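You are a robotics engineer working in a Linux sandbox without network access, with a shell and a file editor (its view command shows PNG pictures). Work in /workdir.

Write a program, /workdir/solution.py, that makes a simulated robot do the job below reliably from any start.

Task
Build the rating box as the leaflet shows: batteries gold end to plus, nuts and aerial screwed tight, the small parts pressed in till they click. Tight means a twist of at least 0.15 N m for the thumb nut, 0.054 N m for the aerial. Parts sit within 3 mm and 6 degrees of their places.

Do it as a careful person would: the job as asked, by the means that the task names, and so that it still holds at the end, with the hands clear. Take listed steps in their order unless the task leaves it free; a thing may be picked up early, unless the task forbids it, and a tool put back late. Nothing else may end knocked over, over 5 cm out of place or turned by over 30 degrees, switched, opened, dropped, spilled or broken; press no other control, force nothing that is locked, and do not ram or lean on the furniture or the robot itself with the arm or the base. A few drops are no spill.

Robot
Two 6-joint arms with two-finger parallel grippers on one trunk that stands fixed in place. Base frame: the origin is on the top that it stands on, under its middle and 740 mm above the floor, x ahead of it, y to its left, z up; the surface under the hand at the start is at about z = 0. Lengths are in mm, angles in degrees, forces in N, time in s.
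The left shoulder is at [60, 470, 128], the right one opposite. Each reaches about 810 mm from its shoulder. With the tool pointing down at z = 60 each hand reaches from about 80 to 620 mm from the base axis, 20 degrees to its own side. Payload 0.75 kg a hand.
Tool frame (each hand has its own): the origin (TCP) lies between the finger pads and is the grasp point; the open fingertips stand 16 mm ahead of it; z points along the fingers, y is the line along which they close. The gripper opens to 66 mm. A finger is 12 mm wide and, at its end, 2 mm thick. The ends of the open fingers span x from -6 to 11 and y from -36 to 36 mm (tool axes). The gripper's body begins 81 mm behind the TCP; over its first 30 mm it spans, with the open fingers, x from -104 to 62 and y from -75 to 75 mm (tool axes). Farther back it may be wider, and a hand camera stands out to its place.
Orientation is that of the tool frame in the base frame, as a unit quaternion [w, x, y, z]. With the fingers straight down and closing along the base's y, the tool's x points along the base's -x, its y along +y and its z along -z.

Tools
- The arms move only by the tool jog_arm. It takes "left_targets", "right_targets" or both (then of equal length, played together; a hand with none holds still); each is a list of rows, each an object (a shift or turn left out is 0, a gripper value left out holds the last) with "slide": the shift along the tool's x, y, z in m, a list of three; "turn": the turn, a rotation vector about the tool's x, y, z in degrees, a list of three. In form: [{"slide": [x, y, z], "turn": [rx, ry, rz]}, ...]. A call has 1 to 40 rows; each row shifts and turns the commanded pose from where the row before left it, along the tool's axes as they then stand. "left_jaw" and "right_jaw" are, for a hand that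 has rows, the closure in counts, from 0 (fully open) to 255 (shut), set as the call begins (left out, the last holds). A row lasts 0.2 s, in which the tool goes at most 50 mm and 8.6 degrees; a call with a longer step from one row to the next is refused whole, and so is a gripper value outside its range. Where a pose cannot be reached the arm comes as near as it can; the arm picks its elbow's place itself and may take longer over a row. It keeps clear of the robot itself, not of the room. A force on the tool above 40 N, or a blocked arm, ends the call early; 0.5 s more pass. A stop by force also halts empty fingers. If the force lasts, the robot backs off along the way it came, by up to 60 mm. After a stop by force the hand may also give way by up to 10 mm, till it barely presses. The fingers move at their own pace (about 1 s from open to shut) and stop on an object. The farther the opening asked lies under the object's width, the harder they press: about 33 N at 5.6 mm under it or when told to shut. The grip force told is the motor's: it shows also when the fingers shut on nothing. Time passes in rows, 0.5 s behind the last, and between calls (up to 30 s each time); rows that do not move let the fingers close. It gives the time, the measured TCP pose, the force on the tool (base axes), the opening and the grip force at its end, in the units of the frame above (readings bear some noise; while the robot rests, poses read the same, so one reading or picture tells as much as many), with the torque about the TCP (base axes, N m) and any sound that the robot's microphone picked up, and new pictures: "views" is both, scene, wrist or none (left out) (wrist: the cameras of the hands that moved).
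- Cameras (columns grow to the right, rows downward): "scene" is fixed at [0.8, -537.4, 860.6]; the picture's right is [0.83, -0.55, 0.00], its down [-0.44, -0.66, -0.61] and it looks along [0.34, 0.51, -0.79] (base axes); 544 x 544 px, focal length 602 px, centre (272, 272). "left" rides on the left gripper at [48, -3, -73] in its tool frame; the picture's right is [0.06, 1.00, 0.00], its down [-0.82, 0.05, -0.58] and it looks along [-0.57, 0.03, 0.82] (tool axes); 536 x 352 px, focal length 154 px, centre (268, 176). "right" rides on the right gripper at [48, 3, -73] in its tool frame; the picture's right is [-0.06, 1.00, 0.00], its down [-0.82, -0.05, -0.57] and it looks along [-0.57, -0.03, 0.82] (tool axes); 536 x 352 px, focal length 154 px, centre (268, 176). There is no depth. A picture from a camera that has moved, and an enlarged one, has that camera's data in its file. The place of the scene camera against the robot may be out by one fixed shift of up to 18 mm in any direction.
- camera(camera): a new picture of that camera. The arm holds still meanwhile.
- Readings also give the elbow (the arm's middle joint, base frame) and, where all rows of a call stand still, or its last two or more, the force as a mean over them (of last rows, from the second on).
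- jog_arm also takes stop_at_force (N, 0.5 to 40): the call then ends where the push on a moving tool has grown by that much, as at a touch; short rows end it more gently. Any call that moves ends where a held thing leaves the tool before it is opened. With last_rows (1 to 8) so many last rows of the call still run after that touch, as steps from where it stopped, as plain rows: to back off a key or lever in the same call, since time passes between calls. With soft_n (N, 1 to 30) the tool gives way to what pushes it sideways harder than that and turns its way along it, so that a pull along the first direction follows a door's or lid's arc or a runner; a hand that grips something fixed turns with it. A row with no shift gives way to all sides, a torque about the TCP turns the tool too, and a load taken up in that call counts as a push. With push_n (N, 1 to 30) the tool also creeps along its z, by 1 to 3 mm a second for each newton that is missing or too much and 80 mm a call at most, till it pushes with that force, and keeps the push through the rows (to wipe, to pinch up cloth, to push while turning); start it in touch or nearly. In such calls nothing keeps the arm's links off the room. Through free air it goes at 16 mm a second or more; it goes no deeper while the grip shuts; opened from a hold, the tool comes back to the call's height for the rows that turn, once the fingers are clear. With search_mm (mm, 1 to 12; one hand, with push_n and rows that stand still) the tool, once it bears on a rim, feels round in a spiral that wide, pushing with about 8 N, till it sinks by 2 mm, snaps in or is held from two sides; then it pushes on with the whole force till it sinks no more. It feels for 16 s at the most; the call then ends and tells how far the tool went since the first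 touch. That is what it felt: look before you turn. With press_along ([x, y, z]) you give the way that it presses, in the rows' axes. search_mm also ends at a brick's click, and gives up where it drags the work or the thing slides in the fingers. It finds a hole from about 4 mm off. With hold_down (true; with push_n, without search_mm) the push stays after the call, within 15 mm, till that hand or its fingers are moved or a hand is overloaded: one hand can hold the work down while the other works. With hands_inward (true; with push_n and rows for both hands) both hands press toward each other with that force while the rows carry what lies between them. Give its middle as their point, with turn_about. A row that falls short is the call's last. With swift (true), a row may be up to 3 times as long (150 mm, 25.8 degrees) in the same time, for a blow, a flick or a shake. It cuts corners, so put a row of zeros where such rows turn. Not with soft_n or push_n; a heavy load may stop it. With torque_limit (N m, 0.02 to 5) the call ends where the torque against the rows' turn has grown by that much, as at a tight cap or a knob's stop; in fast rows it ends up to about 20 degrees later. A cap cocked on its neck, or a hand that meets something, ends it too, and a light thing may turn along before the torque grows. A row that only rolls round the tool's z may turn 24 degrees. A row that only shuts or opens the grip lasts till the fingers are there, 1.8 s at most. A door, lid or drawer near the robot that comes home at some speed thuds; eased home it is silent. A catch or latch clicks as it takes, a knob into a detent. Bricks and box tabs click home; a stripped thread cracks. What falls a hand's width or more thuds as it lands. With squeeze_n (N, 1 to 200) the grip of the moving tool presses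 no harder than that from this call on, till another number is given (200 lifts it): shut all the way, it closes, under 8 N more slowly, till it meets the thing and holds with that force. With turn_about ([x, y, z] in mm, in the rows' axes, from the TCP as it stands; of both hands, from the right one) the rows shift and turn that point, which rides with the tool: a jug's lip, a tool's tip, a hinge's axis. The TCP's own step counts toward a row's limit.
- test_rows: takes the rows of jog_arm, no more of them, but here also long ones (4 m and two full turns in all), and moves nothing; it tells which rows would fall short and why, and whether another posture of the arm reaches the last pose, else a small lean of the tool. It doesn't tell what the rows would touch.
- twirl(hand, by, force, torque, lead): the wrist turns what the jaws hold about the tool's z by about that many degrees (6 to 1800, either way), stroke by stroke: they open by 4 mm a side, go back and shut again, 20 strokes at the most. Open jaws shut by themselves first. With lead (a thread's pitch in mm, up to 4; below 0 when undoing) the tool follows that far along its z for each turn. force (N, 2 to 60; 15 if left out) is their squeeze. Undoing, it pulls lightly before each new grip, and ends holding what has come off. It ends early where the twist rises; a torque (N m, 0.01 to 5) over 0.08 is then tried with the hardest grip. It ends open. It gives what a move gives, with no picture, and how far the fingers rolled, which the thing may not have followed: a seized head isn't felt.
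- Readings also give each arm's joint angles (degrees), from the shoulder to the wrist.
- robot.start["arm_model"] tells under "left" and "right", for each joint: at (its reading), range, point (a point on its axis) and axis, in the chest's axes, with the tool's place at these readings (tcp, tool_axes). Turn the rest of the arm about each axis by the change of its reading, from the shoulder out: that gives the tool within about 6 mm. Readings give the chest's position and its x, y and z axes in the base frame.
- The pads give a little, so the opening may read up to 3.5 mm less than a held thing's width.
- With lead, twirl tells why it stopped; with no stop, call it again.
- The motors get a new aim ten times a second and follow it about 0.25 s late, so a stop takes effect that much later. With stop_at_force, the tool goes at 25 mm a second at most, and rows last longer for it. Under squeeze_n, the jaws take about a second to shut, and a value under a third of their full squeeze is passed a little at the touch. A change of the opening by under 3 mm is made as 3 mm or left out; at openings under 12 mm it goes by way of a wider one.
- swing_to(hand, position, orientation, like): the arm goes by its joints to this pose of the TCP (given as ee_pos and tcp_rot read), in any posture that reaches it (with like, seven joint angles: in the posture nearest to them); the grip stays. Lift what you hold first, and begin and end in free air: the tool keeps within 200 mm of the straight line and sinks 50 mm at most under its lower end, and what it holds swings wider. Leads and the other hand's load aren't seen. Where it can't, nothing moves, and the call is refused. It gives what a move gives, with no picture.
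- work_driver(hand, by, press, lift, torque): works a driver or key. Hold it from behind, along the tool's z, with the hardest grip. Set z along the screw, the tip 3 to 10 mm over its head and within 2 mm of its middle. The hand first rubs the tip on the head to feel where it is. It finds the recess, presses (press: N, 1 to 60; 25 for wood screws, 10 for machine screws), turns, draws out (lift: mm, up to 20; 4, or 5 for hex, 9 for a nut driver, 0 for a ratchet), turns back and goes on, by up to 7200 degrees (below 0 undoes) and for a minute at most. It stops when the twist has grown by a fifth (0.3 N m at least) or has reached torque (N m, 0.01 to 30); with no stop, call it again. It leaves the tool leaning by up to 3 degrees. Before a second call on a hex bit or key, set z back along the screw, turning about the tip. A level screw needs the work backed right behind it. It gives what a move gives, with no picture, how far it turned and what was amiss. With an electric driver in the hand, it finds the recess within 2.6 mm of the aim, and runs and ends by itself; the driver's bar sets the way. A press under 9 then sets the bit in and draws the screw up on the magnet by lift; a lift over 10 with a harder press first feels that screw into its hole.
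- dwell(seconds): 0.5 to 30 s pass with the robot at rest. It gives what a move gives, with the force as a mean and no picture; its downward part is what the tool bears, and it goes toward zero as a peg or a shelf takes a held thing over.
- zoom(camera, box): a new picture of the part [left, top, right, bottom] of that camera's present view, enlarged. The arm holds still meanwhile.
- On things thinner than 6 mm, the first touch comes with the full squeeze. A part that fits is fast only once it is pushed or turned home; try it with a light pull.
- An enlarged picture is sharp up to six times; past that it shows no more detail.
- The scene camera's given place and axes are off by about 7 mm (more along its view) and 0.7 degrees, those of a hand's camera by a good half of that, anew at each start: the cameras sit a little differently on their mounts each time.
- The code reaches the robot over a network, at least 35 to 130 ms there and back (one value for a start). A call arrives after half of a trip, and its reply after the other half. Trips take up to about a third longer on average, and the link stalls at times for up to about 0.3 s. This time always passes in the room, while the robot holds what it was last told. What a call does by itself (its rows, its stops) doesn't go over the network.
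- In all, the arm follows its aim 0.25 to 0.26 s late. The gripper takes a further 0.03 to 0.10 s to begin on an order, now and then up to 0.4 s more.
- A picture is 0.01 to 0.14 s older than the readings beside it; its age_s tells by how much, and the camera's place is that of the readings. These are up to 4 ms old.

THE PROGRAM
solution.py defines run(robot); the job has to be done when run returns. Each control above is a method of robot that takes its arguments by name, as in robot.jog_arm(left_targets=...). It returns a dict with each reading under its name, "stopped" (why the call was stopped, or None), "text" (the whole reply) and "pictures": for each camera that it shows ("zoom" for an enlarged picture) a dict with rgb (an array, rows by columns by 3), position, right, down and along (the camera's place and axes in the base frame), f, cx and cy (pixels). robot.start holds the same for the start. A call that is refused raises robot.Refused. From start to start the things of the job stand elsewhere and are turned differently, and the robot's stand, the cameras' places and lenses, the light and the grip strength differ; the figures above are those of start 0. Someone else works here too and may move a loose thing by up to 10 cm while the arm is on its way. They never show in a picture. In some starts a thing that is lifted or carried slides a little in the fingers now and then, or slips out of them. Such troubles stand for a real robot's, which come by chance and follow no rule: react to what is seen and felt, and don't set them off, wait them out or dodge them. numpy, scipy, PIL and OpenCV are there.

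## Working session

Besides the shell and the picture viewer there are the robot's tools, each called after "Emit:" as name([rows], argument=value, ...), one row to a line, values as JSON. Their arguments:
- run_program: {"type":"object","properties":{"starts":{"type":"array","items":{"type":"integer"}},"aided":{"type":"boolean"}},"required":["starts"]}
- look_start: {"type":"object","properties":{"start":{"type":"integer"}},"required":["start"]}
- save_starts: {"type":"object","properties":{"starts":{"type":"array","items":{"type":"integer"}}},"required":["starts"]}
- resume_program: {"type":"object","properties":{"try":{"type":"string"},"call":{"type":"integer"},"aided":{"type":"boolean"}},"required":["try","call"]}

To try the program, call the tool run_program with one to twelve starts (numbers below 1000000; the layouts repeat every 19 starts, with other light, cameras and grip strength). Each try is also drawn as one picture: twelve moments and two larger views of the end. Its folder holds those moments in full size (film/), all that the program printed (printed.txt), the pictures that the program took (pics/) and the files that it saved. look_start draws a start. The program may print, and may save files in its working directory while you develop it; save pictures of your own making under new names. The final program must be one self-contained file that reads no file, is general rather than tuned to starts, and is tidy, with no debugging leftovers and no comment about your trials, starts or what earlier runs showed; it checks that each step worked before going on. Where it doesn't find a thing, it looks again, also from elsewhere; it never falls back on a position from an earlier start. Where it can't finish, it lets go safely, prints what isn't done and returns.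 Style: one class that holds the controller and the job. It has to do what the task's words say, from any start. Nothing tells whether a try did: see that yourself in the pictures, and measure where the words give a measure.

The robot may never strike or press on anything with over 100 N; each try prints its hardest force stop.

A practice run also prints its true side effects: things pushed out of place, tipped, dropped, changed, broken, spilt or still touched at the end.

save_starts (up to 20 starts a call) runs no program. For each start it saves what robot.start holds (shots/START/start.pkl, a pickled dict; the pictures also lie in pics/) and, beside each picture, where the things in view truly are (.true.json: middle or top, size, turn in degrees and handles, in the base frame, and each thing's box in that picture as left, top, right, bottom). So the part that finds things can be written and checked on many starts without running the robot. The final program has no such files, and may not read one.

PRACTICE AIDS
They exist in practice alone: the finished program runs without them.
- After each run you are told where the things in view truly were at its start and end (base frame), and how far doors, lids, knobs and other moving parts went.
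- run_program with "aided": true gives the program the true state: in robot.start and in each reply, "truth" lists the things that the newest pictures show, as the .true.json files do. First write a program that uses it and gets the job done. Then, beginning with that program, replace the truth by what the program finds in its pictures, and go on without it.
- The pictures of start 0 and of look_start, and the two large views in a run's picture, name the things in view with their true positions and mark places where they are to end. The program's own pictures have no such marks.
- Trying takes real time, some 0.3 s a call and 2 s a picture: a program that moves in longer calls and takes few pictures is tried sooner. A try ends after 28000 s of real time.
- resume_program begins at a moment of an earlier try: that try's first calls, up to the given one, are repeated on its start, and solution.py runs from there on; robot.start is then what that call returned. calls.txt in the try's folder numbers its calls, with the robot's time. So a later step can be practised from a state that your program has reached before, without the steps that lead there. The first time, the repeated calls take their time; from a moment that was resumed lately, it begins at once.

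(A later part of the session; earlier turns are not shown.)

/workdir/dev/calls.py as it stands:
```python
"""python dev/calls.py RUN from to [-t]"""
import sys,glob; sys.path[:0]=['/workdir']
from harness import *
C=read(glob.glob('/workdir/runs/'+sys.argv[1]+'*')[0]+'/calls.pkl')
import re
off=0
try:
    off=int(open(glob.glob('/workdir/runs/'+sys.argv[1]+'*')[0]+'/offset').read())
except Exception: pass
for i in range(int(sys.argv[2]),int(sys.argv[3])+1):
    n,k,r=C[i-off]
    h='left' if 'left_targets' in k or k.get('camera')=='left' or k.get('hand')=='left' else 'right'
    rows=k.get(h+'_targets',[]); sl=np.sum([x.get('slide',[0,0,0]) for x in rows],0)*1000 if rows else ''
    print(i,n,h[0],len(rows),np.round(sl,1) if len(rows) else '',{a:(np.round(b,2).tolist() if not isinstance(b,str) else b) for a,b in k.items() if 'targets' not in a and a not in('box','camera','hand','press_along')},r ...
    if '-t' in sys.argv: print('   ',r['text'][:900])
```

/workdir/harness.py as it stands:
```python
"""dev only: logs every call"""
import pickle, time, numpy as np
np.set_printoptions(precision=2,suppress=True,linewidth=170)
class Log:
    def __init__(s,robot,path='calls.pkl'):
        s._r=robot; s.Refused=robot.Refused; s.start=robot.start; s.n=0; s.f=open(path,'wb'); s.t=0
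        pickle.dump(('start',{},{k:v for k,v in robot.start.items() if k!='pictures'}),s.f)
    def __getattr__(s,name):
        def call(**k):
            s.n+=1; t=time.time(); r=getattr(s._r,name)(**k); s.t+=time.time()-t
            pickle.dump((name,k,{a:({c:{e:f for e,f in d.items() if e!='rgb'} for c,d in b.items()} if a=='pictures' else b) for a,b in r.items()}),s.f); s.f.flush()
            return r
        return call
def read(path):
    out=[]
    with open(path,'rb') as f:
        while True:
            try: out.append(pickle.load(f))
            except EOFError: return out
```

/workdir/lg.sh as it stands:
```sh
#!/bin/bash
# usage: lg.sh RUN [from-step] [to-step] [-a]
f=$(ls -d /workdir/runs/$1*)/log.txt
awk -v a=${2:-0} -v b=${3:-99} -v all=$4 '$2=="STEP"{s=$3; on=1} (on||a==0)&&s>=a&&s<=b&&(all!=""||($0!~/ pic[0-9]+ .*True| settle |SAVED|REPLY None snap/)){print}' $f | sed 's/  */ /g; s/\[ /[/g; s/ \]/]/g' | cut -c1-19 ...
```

```bash
cd /workdir && python dev/calls.py 042_start0 378 396; python dev/calls.py 042_start2 522 522 -t;  python dev/calls.py 042_start2 417 417 -t; ./lg.sh 042_start1 0 12 | grep -v "INSPECT\|REPLY None None\|CLASP\|TRUE" | cut -c1-130;  ./lg.sh 042_start1 13 13 | head -20
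```

```text
378 jog_arm l 15 [ 0.4  1.  -0.9] {} 1275.2 [357.3, 95.9, 82.8] [-0.2, 0.5, 0.6] 25.6  
379 jog_arm l 8 [0 0 0] {'push_n': 5} 1277.3 [358.0, 95.5, 69.1] [-3.9, 4.6, 12.3] 25.6  
380 zoom l 0  {} None None None None  
381 jog_arm l 8 [0 0 0] {'push_n': 10} 1280.0 [358.0, 95.4, 69.1] [-3.2, 3.4, 10.1] 25.6  
382 jog_arm l 8 [0 0 0] {'push_n': 15} 1282.2 [357.6, 95.8, 69.0] [-2.1, 2.9, 17.9] 25.6  
383 jog_arm l 8 [0 0 0] {'push_n': 20} 1284.4 [357.2, 96.3, 69.1] [-1.6, 2.7, 24.4] 25.6  
384 jog_arm l 8 [0 0 0] {'push_n': 26} 1286.6 [356.9, 96.7, 69.1] [-2.2, 2.0, 32.1] 25.3  
385 zoom l 0  {} None None None None  
386 jog_arm l 2 [0 0 0] {'left_jaw': 122} 1288.2 [360.7, 97.3, 69.2] [3.0, -3.1, 26.2] 33.9  
387 jog_arm l 7 [-21.5   7.2 -39.3] {} 1290.2 [353.6, 108.6, 69.2] [1.6, -2.6, -0.4] 34.6  
388 zoom l 0  {} None None None None  
389 jog_arm l 2 [0 0 0] {'left_jaw': 255} 1292.2 [355.6, 113.4, 69.1] [0.5, 1.4, -1.3] 0.0  
390 jog_arm l 16 [-10.6  -0.1   1.6] {} 1296.0 [356.9, 96.7, 83.3] [0.6, 0.7, 4.4] 0.0  
391 jog_arm l 15 [-1.5  0.8 -2.4] {} 1299.5 [357.4, 97.6, 83.6] [0.0, 0.5, 2.1] 0.0  
392 jog_arm l 15 [-1.5 -0.  -1.2] {} 1303.1 [357.2, 95.6, 85.5] [-0.1, 0.0, 0.9] 0.0  
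393 jog_arm l 8 [0 0 0] {'push_n': 8} 1305.3 [358.5, 94.1, 83.0] [-1.5, 2.6, 8.8] 0.0  
394 jog_arm l 8 [0 0 0] {'push_n': 20} 1307.5 [357.4, 94.8, 81.8] [-2.1, 3.4, 23.6] 0.0 snap 
395 jog_arm l 5 [-16.6   2.6 -30.7] {} 1309.1 [352.2, 102.4, 81.4] [0.8, -1.4, -1.2] 0.0  
396 jog_arm l 2 [0 0 0] {'left_jaw': 115} 1310.7 [352.2, 102.5, 81.6] [1.3, -1.5, -0.7] 35.8  
522 jog_arm r 8 [0 0 0] {'push_n': 5} 1704.8 [292.2, 102.9, 74.8] [-2.1, -3.7, 6.7] 25.2  
    time_s: 1704.8
left_ee_pos: [227.7, 440.2, 242.9]
left_tcp_rot: [0.0, -0.004, 1.0, 0.022]
left_wrist_force: [1.0, 0.2, -0.3]
left_mean force: [-0.06, 0.11, 0.12]
left_wrist_torque: [-0.01, 0.0, -0.03]
left_opening: 34.3
left_grip_force: 0.2
left_joint angles: [13.0, -35.5, 0.0, 118.7, -2.5, 97.4, 13.1]
left_elbow: [-63.1, 498.1, 407.0]
right_ee_pos: [292.2, 102.9, 74.8]
right_tcp_rot: [0.117, -0.647, 0.735, 0.166]
right_wrist_force: [-2.1, -3.7, 6.7]
right_mean force: [0.06, -0.68, 3.81]
right_wrist_torque: [0.02, 0.07, 0.01]
right_opening: 25.2
right_grip_force: 32.6
right_joint angles: [64.0, 44.4, 0.0, 53.8, 13.9, 62.3, -23.1]
right_elbow: [171.2, -243.1, 300.9]
right joints allow a turn about the tool's z of: [190.0, -150.0]
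chest position: [0.1, -0.1, 128.0]
chest axes: [[1.0, 0.0, 0.0001], [0.0, 1.0, 0.0], [-0.0001, 0.0, 1.0]]
417 jog_arm r 8 [0 0 0] {'push_n': 5} 1467.9 [290.5, -30.3, 71.5] [-0.8, -0.6, 8.0] 25.3 snap 
    time_s: 1467.9
left_ee_pos: [224.3, 440.8, 244.9]
left_tcp_rot: [0.001, -0.008, 1.0, 0.026]
left_wrist_force: [-0.6, 0.0, 1.0]
left_mean force: [-0.04, 0.1, 0.06]
left_wrist_torque: [-0.04, 0.01, 0.02]
left_opening: 53.5
left_grip_force: 0.1
left_joint angles: [13.5, -36.1, 0.0, 118.6, -2.9, 98.1, 14.0]
left_elbow: [-65.0, 499.9, 406.0]
right_ee_pos: [290.5, -30.3, 71.5]
right_tcp_rot: [-0.024, -0.554, 0.832, 0.031]
right_wrist_force: [-0.8, -0.6, 8.0]
right_mean force: [-0.02, -0.11, 4.57]
right_wrist_torque: [-0.05, 0.15, -0.08]
right_opening: 25.3
right_grip_force: 32.6
right_joint angles: [60.5, 32.1, 0.0, 73.4, 4.6, 75.4, -8.0]
right_elbow: [163.0, -287.1, 351.0]
right joints allow a turn about the tool's z of: [180.0, -160.0]
chest position: [0.1, -0.1, 128.0]
chest axes: [[1.0, 0.0, 0.0001], [0.0, 1.0, 0.0], [-0.0001, 0.0, 1.0]]
heard: snap
62 SURVEY missing []
62 STEP 0 battery
62 PLAN battery left cost 1.3 final True from [413. 218. 15.] to [328. 43. 21.] pitch 0 0s
80 HOVER off [-0.6 -0.4 13.6] lean 0.2 pad [2.3 -0. 12.2] q [58. 36. 72. 1. 74. -35.]
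81 PUSH 5 off [0.7 -0.2 4.7] lean 0.2 F [-1.6 1.4 6.5] open 12.7 
82 GAUGE [0.7 0.1 4.1] pic 33
83 PUSH 10 off [0.8 0.1 0.1] lean 0.3 F [-1.9 2.4 9.3] open 12.7 click
87 STEP 1 battery
87 PLAN battery left cost 1.7 final True from [366. 239. 14.] to [325. -20. 21.] pitch 10 0s
108 HOVER off [-0.1 0.1 13.9] lean 0.2 pad [2.8 0.1 11.6] q [60. 41. 63. 7. 69. -35.]
109 PUSH 5 off [1.1 0.1 4.2] lean 0.3 F [-1. 2.6 6.3] open 12.7 
110 GAUGE [1.1 0.3 4.] pic 39
111 PUSH 10 off [0.9 -0.2 0.7] lean 0.3 F [-2.5 4.4 12.2] open 12.7 click
115 STEP 2 board
115 PLAN board left cost 5.0 final True from [207. 244. 18.] to [321. -125. 20.] pitch 32 0s
137 HOVER off [0. -0.5 10.] lean 0.3 pad [2.6 0. 10.6] q [61. 48. 57. 22. 49. -41.]
138 PUSH 5 off [0.6 0.4 0.6] lean 0.5 F [-1.9 4.2 10.2] open 40.7 
139 GAUGE [0.8 0.2 0.6] pic 48
143 STEP 3 radio
143 PLAN radio left cost 3.8 final False from [489. 127. -0.] to [130. 60. 0.] pitch 0 0s
160 PUSH 3 off [0. 0. 0.] lean 0.0 F [0.2 -0.6 0.7] open 20.9 
164 PLAN radio right cost 1.0 final True from [130. 61. 0.] to [320. -101. 22.] pitch 0 0s
186 HOVER off [0.2 0.4 8.4] lean 0.2 pad [3.3 0. 11.7] q [56. 24. 90. -2. 65. -31.]
187 PUSH 5 off [-0.2 0.1 3.5] lean 0.4 F [-0.3 -0.2 6.5] open 20.9 
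188 GAUGE [-1.1 -0.1 2.6] pic 57
189 PUSH 10 off [-0.3 0.4 2.3] lean 0.5 F [-2. -3.1 10.6] open 20.9 
190 PUSH 15 off [-0.8 0.6 -0.9] lean 1.2 F [-2.8 -1.9 17.3] open 20.9 click
194 STEP 4 buzzer
194 PLAN buzzer right cost 2.5 final True from [243. 10. -0.] to [318. -152. 23.] pitch 0 0s
215 HOVER off [0.1 -0.4 9.2] lean 0.1 pad [2.5 -0. 10.5] q [52. 15. 105. -2. 56. -6.]
216 PUSH 5 off [-1.3 0.3 0.4] lean 0.5 F [0.2 -0.6 8.2] open 16.5 
217 GAUGE [-0.5 0.4 -0.2] pic 63
218 PUSH 10 off [-1.3 0.4 0.2] lean 0.5 F [-1.2 -0.9 10.6] open 16.5 
219 PUSH 15 off [-1.3 0.5 -0.9] lean 1.2 F [-2.8 -2.4 17.3] open 16.5 click
223 STEP 5 hood
223 PLAN hood right cost 2.1 final True from [427. -14. 0.] to [321. -64. 9.] pitch 10 0s
248 HOVER off [-0.1 -0.2 19.2] lean 0.2 pad [1.4 0. 0.4] q [56. 25. 89. 3. 58. -34.]
249 PUSH 5 off [-0.2 -0.2 0.4] lean 0.1 F [-1.4 -1.9 10.5] open 55.4 
250 GAUGE [-0.2 -0.3 0.5] pic 72
254 STEP 6 nut
254 PLAN nut left cost 1.7 final True from [180. 3. -0.] to [329. 89. 54.] pitch 0 0s
272 HOVER off [0.1 0.4 13.3] lean 0.1 pad [0.1 0.1 5.9] q [55. 25. 83. 0. 72. -7.]
273 PUSH 5 off [0.8 0.1 4.4] lean 0.2 F [-2. 0. 7.2] open 20.3 
274 GAUGE [0.8 0.2 5.2] pic 78
307 REPLY the twist at the wrist rose to the torque asked for None 102.0
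314 REPLY the twist at the wrist rose to the torque asked for None 146.0
319 STEP 7 nut
319 PLAN nut right cost 2.7 final False from [88. -32. 0.] to [130. -140. 0.] pitch 20 1s
335 PUSH 3 off [-0.1 -0. -0.5] lean 0.1 F [0.2 0.7 -0.1] open 20.7 
339 PLAN nut right cost 1.7 final True from [131. -140. 0.] to [320. -210. 54.] pitch 0 0s
360 HOVER off [-0.2 -0.2 15.9] lean 0.2 pad [1.2 -0.1 7.5] q [46. 7. 109. -4. 64. 7.]
361 PUSH 5 off [-1.1 -0.4 5.4] lean 0.4 F [-0.4 -0.8 11.4] open 20.7 
362 GAUGE [-0.8 -0.3 5.6] pic 92
393 REPLY the twist at the wrist rose to the torque asked for None 206.0
405 REPLY the grip shut on nothing None 96.0
423 REPLY the twist at the wrist rose to the torque asked for None 166.0
430 REPLY the twist at the wrist rose to the torque asked for None 166.0
435 STEP 8 red
435 PLAN red right cost 1.7 final True from [251. -376. -0.] to [338. 14. 43.] pitch 10 0s
453 HOVER off [-0.7 -0.2 14.6] lean 0.1 pad [3.1 -0.1 13.4] q [60. 33. 70. -1. 62. -10.]
454 PUSH 5 off [-0.8 -0.3 7.7] lean 0.2 F [-2.2 -1.9 4.6] open 25.5 
455 GAUGE [-0.5 -0.2 8.5] pic 106
456 PUSH 10 off [-0.7 -0.3 7.6] lean 0.3 F [-2.8 -2.4 9.6] open 25.5 
457 GAUGE [-0.5 -0.2 8.3] pic 107
462 HOVER off [-0.5 0.2 15.6] lean 0.1 pad [3.2 -0.1 13.1] q [60. 33. 70. -1. 62. -10.]
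463 PUSH 5 off [0.4 -0.5 8.] lean 0.1 F [-1.6 -1.5 1.4] open 25.5 
464 GAUGE [-0.2 -0.3 8.2] pic 109
465 PUSH 10 off [0.6 -0.5 7.7] lean 0.2 F [-2. -5.8 10.3] open 25.5 
466 GAUGE [0.7 -0.2 7.8] pic 110
470 HOVER off [-0.6 0. 15.1] lean 0.2 pad [3.2 -0. 12.9] q [60. 33. 70. -1. 63. -10.]
471 PUSH 5 off [-0. -0. 8.6] lean 0.1 F [-0.4 0.4 0.2] open 25.5 
472 GAUGE [-0.6 -0.2 8.7] pic 112
473 REPLY stopped in row 2 (right hand): it sank and bears again, or is held from two sides; the commanded pose is now the measure
473 PUSH 8 search off [0.4 -0.4 0.6] lean 0.3 F [-0.9 -1.4 6.1] open 25.5 since the first touch: [-0.1, -0.4, -7.8]
474 GAUGE [-0.2 -0.1 0.4] pic 113
475 PUSH 10 off [0.2 -0.5 0.6] lean 0.7 F [-3.8 -6.3 10.7] open 25.5 
476 PUSH 15 off [-0.4 -0.4 0.9] lean 2.6 F [-2.3 -3.8 17.3] open 25.5 
477 PUSH 20 off [-0.8 -0.3 1.2] lean 4.4 F [-0.8 -2.4 22.6] open 25.5 
478 PUSH 26 off [-1.3 -0.3 1.4] lean 6.2 F [-0.6 -1.4 30.3] open 25.5 
479 GAUGE [-1.6 0.5 0.6] pic 114
487 PUSH 8 off [-0.1 -0.3 0.7] lean 1.2 F [-2.7 -2.3 9.4] open 0.0 click
488 PUSH 20 off [-0.1 -0.3 0.7] lean 1.2 F [0.6 3. 18.1] open 0.0 click
492 STEP 9 orange
492 PLAN orange right cost 1.4 final True from [192. -157. -0.] to [337. -21. 43.] pitch 0 0s
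507 pic120 orange False score 0.58 share 0.79 moved [-0. -0. 0. 0. -0. 0.]
507 pic120 orange False score 0.58 share 0.79 moved [-0. -0. 0. 0. -0. 0.]
516 HOVER off [-0.4 0.5 14.4] lean 0.1 pad [2.2 -0.1 11.8] q [59. 38. 61. -2. 82. -10.]
517 PUSH 5 off [-0.1 0.1 9.3] lean 0.2 F [0. -1.1 3.2] open 25.2 
518 pic121 orange False score 0.58 share 0.79 moved [-0. -0. 0. 0. -0. -0.]
518 pic121 orange False score 0.58 share 0.78 moved [-0. -0. 0. 0. -0. -0.]
518 GAUGE [-0.3 0.9 7.9] pic 121
519 PUSH 10 off [0. -0. 1.2] lean 0.3 F [-0.9 -0.4 6.9] open 25.2 
520 pic122 orange False score 0.60 share 0.80 moved [0. -0. 0. 0. -0. -0.]
520 pic122 orange False score 0.59 share 0.75 moved [0. -0. 0. 0. -0. -0.]
520 GAUGE [-0.4 1.1 -0.2] pic 122
527 PUSH 8 off [0.1 0.6 2.2] lean 3.7 F [0.2 0. 9.2] open 0.0 click
528 PUSH 20 off [0.1 0.6 2.2] lean 3.7 F [-1.1 -3. 21.5] open 0.0 click
532 STEP 10 yellow
532 PLAN yellow right cost 1.3 final True from [206. -100. 0.] to [334. -57. 42.] pitch 0 0s
543 pic127 yellow False score 0.00 share 0.00 moved [-0. -0. 0. 0. -0. 0.]
543 pic127 yellow False score 0.00 share 0.00 moved [-0. -0. 0. 0. -0. 0.]
547 pic128 yellow False score 0.00 share 0.00 moved [0. -0. 0. -0. -0. -0.]
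547 pic128 yellow False score 0.00 share 0.00 moved [0. -0. 0. -0. -0. -0.]
550 HOVER off [0.2 0.4 12.7] lean 0.1 pad [2.1 0. 12.4] q [57. 31. 73. -2. 77. -12.]
551 PUSH 5 off [-0.1 0.2 9.4] lean 0.2 F [-1. -0.4 2.7] open 25.3 
552 pic129 yellow False score 0.00 share 0.00 moved [0. -0. 0. 0. -0. 0.]
552 pic129 yellow False score 0.00 share 0.00 moved [0. -0. 0. 0. -0. 0.]
552 GAUGE [-0.3 1.1 8.1] pic 129
553 PUSH 10 off [-0.1 -0.2 1.3] lean 0.1 F [-0.7 0.7 4.6] open 25.3 
554 pic130 yellow False score 0.00 share 0.00 moved [-0. -0. 0. 0. -0. -0.]
554 pic130 yellow False score 0.00 share 0.00 moved [-0. -0. 0. 0. -0. -0.]
554 GAUGE [-0.2 1. -0.1] pic 130
561 PUSH 8 off [-0.1 0. 1.6] lean 0.4 F [0.5 1.2 8.6] open 0.0 click
562 PUSH 20 off [-0.1 0. 1.6] lean 0.4 F [-2.5 -2.9 21.8] open 0.0 click
566 STEP 11 green
566 PLAN green right cost 1.2 final True from [353. -508. 0.] to [333. -92. 42.] pitch 0 0s
583 HOVER off [-0.8 0.4 15.] lean 0.1 pad [2.1 0.1 14.1] q [55. 26. 80. -2. 76. -14.]
584 PUSH 5 off [-0.7 -0. 8.2] lean 0.1 F [-0.9 0.1 5.2] open 25.3 
585 GAUGE [-0.3 1.2 6.] pic 137
586 PUSH 10 off [-1. -0.4 1.2] lean 0.1 F [-0.5 -0.2 1.8] open 25.3 
587 PUSH 15 off [-1. -0.7 -1.3] lean 1.0 F [-0.7 -0.7 15.7] open 25.3 click
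591 STEP 12 blue
591 PLAN blue right cost 1.4 final True from [473. -225. -0.] to [330. -126. 42.] pitch 0 0s
608 HOVER off [0. -0.3 14.] lean 0.1 pad [1.7 0.1 12.2] q [53. 19. 92. -2. 69. -17.]
609 PUSH 5 off [-0.1 -0.9 1.] lean 0.2 F [-1.2 -0.8 10.] open 25.5 click
613 STEP 13 knob
613 PLAN knob right cost 3.2 final True from [423. -227. 0.] to [345. 53. 54.] pitch 20 0s
615 pic144 knob False score 0.00 share 0.00 moved [0. -0. 0. -0. -0. 0.]
616 pic145 knob False score 0.00 share 0.00 moved [0. -0. 0. -0. -0. -0.]
616 SETBACK RuntimeError: the knob is not where it was ['pick', 'close_look']
625 EXAMINE pic 149 [(0.85, 180), (0.46, 90), (0.38, 90)]
625 PLAN knob right cost 5.8 final False from [483. -290. 18.] to None pitch 0 0s
634 CLASP knob open 19.5 pad [3.7 -0. 8.7]
643 pic154 knob False score 0.69 share 0.37 moved [0. 0. 0. 0. -0. -0.]
645 SETBACK RuntimeError: the left camera does not show the knob ['hand_over']
645 PLAN knob right cost 5.3 final False from [289. -2. 229.] to None pitch 90 0s
651 pic156 knob False score 0.68 share 0.42 moved [0. 0. 0. -0. -0. 0.]
653 SETBACK RuntimeError: the left camera does not show the knob ['hand_over']
653 PLAN knob right cost 5.3 final False from [289. 1. 228.] to None pitch 90 0s
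659 pic158 knob False score 0.67 share 0.39 moved [0. 0. 0. -0. -0. -0.]
661 SETBACK RuntimeError: the left camera does not show the knob ['hand_over']
661 PLAN knob right cost 5.3 final False from [289. -0. 227.] to None pitch 91 0s
667 pic160 knob False score 0.55 share 0.62 moved [0. 0. 0. 0. 0. -0.]
669 SETBACK RuntimeError: the left camera does not show the knob ['hand_over']
669 PLAN knob right cost 5.3 final False from [291. 1. 228.] to None pitch 91 0s
```

```bash
cd /workdir && cat dev/ov.py; grep -h "REPLY" runs/0[34]*/log.txt | sed 's/^[0-9]* //; s/in row [0-9]* ([a-z]* hand)//; s/[0-9.]*$//' | sort | uniq -c | sort -rn | cut -c1-200; python dev/ov.py 042_start0 3 123 124 125 126 132 133 134 136 138
```

```text
import sys,glob
from PIL import Image
# usage: ov.py run cols items...   item = number (overlay) | pN (raw picture) | path
run=glob.glob('/workdir/runs/'+sys.argv[1]+'*')[0]; cols=int(sys.argv[2]); ims=[]
raw=sorted(f for f in glob.glob(run+'/pics/*.png') if '/000_' not in f)
for a in sys.argv[3:]:
    if '-' in a and a.replace('-','').isdigit(): lo,hi=map(int,a.split('-')); ims+=[Image.open(f'{run}/ov/{k:03d}.jpg') for k in range(lo,hi+1) if glob.glob(f'{run}/ov/{k:03d}.jpg')]
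    elif a.isdigit(): ims.append(Image.open(f'{run}/ov/{int(a):03d}.jpg'))
    elif a[0]=='p' and a[1:].lstrip('-').isdigit(): ims.append(Image.open(raw[int(a[1:])]))
    else: ims.append(Image.open(run+'/'+a))
w,h=536,352; W=Image.new('RGB',(w*min(cols,len(ims)),h*((len(ims)+cols-1)//cols)))
for k,i in enumerate(ims):
    i=i.convert('RGB'); i.thumbnail((w,h)); W.paste(i,(w*(k%cols),h*(k//cols)))
W.save('/workdir/v/a.png')
     33 REPLY None snap 
     25 REPLY None None 
     16 REPLY the twist at the wrist rose to the torque asked for None 
      4 REPLY the grip shut on nothing None 
      3 REPLY stopped : it sank and bears again, or is held from two sides; the commanded pose is now the measured one None 
      1 REPLY stopped : the held thing left the tool; the commanded pose is now the measured one pop 
      1 REPLY stopped : the force on the tool passed its limit at 43 N (the readings are from after the stop); the commanded pose is now the measured one None 
      1 REPLY stopped : it sank and bears again, or is held from two sides; the commanded pose is now the measured one snap 
```

View /workdir/v/a.png

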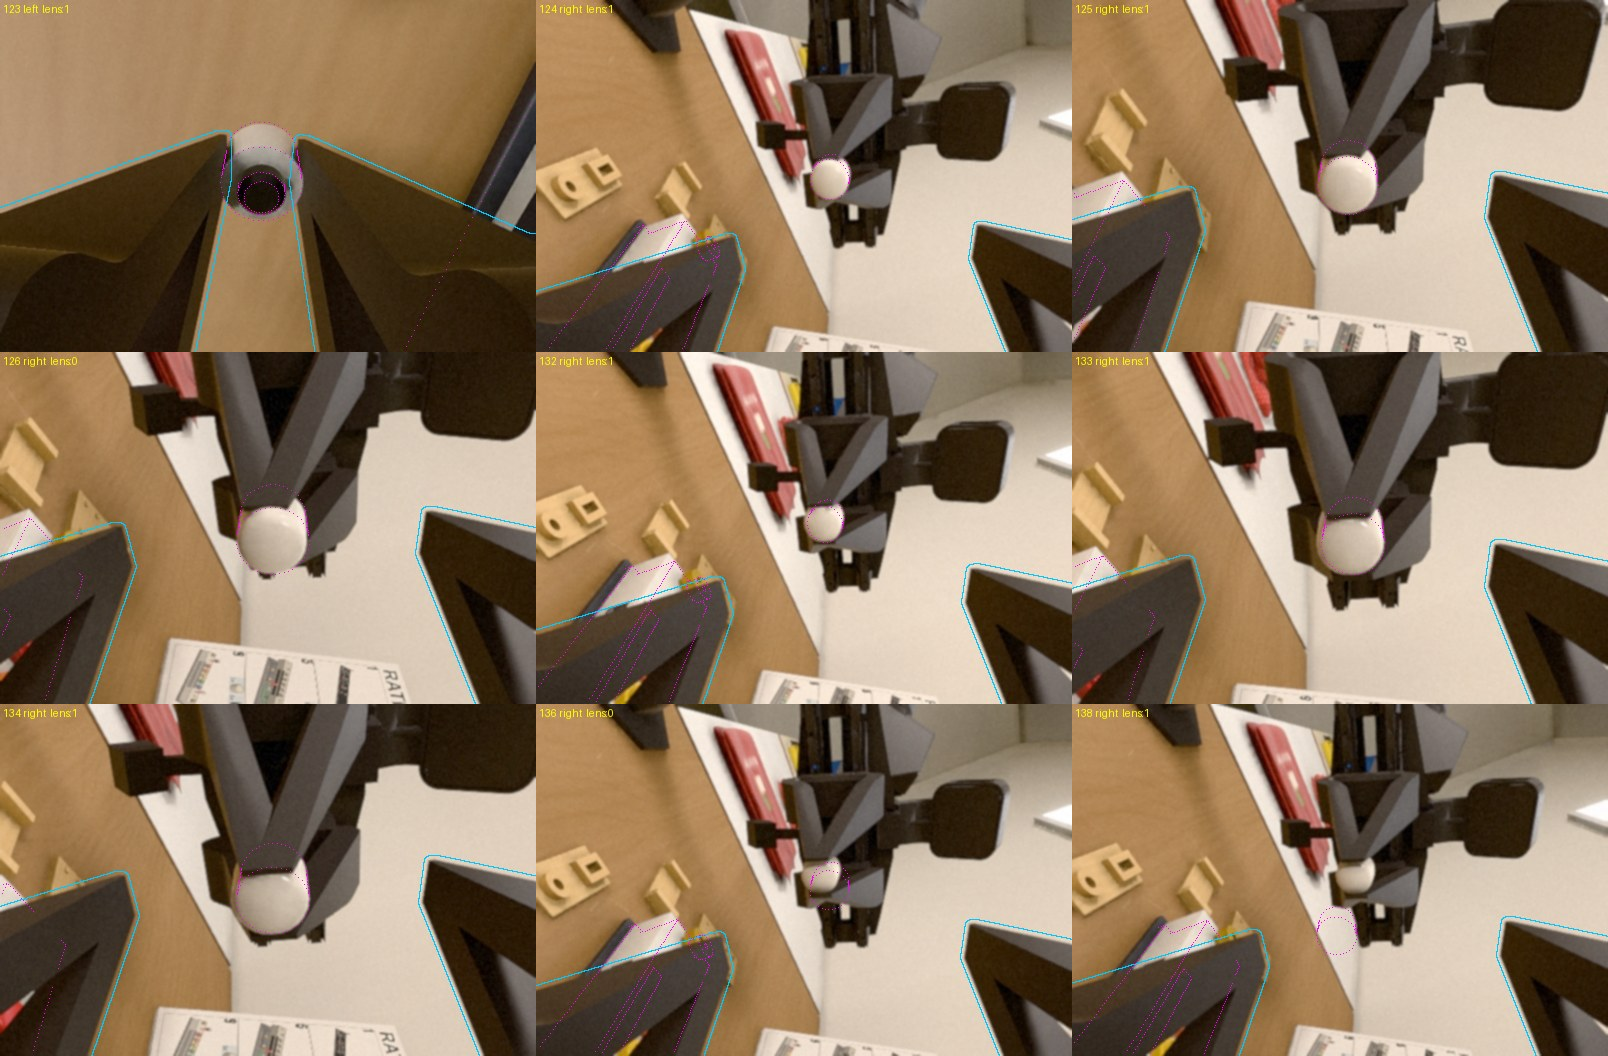

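```bash
cd /workdir && python dev/calls.py 042_start0 529 540 | cut -c1-150; python dev/calls.py 042_start0 557 569| cut -c1-150; python - <<'EOF'
import sys; sys.path[:0]=['/workdir']
from harness import *
C=read('runs/042_start0/calls.pkl')
for i in (534,536,538,558,561,563,576):
    print(i,[ (t['centre'],t['yaw'],t['tilt']) for t in C[i][2]['truth'] if 'lens' in t['name']], C[i-1][2]['left_ee_pos'],C[i-1][2]['right_ee_pos'])
EOF
python dev/ov.py 042_start1 3 149 152 153 154 120 121 127 129 131
```

```text
529 zoom l 0  {} None None None None  
530 jog_arm l 11 [ 100.8  131.5 -186.5] {} 1591.6 [267.9, 206.7, 259.7] [0.8, -0.6, 1.8] 14.4  
531 jog_arm l 28 [-75.2 -42.1  91.2] {} 1597.9 [286.6, 4.1, 236.2] [0.1, -0.5, 1.1] 14.4  
532 jog_arm r 8 [-34.9 236.6 -19.4] {} 1600.1 [265.4, -203.2, 255.3] [-1.7, -1.9, -1.4] 29.1  
533 jog_arm r 19 [-45.3 127.3  40.8] {'right_jaw': 0} 1604.6 [282.8, -94.2, 232.5] [1.2, -0.2, 0.8] 65.9  
534 zoom r 0  {} None None None None  
535 jog_arm r 18 [  9.2 -10.7  43.9] {} 1609.1 [271.0, -50.1, 224.3] [0.5, 0.4, 0.1] 65.9  
536 zoom r 0  {} None None None None  
537 jog_arm r 16 [-4.   1.2 21.9] {} 1613.1 [276.6, -28.3, 224.1] [-0.4, -0.1, 1.1] 65.9  
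538 zoom r 0  {} None None None None  
539 jog_arm r 7 [  4.1   9.  -62.5] {} 1615.4 [272.0, -89.2, 228.2] [0.9, 1.8, -0.6] 65.9  
540 jog_arm r 21 [ 143.5 -221.3 -206.3] {} 1620.2 [223.6, -433.5, 250.0] [-0.5, -1.2, -1.4] 65.9  
557 jog_arm r 19 [-45.3 125.3  40.2] {'right_jaw': 0} 1675.2 [284.0, -94.8, 230.7] [0.7, -0.2, 0.6] 65.9  
558 zoom r 0  {} None None None None  
559 jog_arm r 20 [  0.3 -12.5  63.2] {} 1680.2 [279.0, -30.5, 220.0] [-0.1, 0.8, 1.1] 65.9  
560 jog_arm r 15 [-3.5  0.4 -1.3] {} 1683.8 [283.1, -32.5, 218.2] [0.5, 0.1, 1.0] 65.9  
561 zoom r 0  {} None None None None  
562 jog_arm r 17 [-0.5  2.  18.4] {} 1688.1 [284.8, -13.2, 222.1] [-0.1, 1.0, 0.2] 65.9  
563 zoom r 0  {} None None None None  
564 jog_arm r 16 [-1.2 -0.8  6.1] {} 1692.2 [286.2, -7.5, 218.7] [-0.3, 1.7, 0.9] 65.9  
565 jog_arm r 16 [1.1 2.4 0.6] {} 1695.9 [287.0, -6.6, 223.2] [0.9, 0.7, 2.0] 65.9  
566 jog_arm r 16 [ 0.4 -1.4 -0.5] {} 1699.7 [285.3, -6.6, 221.5] [0.1, 0.9, 1.7] 65.9  
567 jog_arm r 3 [0 0 0] {'right_jaw': 255} 1705.7 [285.6, -7.0, 221.2] [0.6, 1.5, 1.7] 17.9  
568 jog_arm r 2 [0 0 0] {'right_jaw': 146} 1706.9 [284.8, -7.0, 219.8] [-0.4, 0.9, 1.5] 27.8  
569 jog_arm r 7 [  4.4   8.6 -62.5] {} 1708.9 [281.7, -68.1, 220.4] [0.8, 2.5, -0.7] 27.8  
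534 [([283.0, -8.0, 227.0], -2.0, 93)] [287.9, 4.8, 235.0] [282.8, -94.2, 232.5]
536 [([284.0, -8.0, 226.0], -2.0, 93)] [288.1, 5.1, 234.1] [271.0, -50.1, 224.3]
538 [([284.0, -7.0, 225.0], -2.0, 93)] [288.6, 5.3, 233.7] [276.6, -28.3, 224.1]
558 [([287.0, -3.0, 225.0], -2.0, 94)] [291.6, 4.9, 234.4] [284.0, -94.8, 230.7]
561 [([287.0, -3.0, 224.0], -2.0, 94)] [291.8, 5.2, 233.8] [283.1, -32.5, 218.2]
563 [([287.0, -3.0, 224.0], -2.0, 94)] [291.9, 5.3, 233.5] [284.8, -13.2, 222.1]
576 [([285.0, 0.0, 224.0], -3.0, 95)] [290.0, 5.3, 233.2] [283.8, -95.4, 230.5]
```

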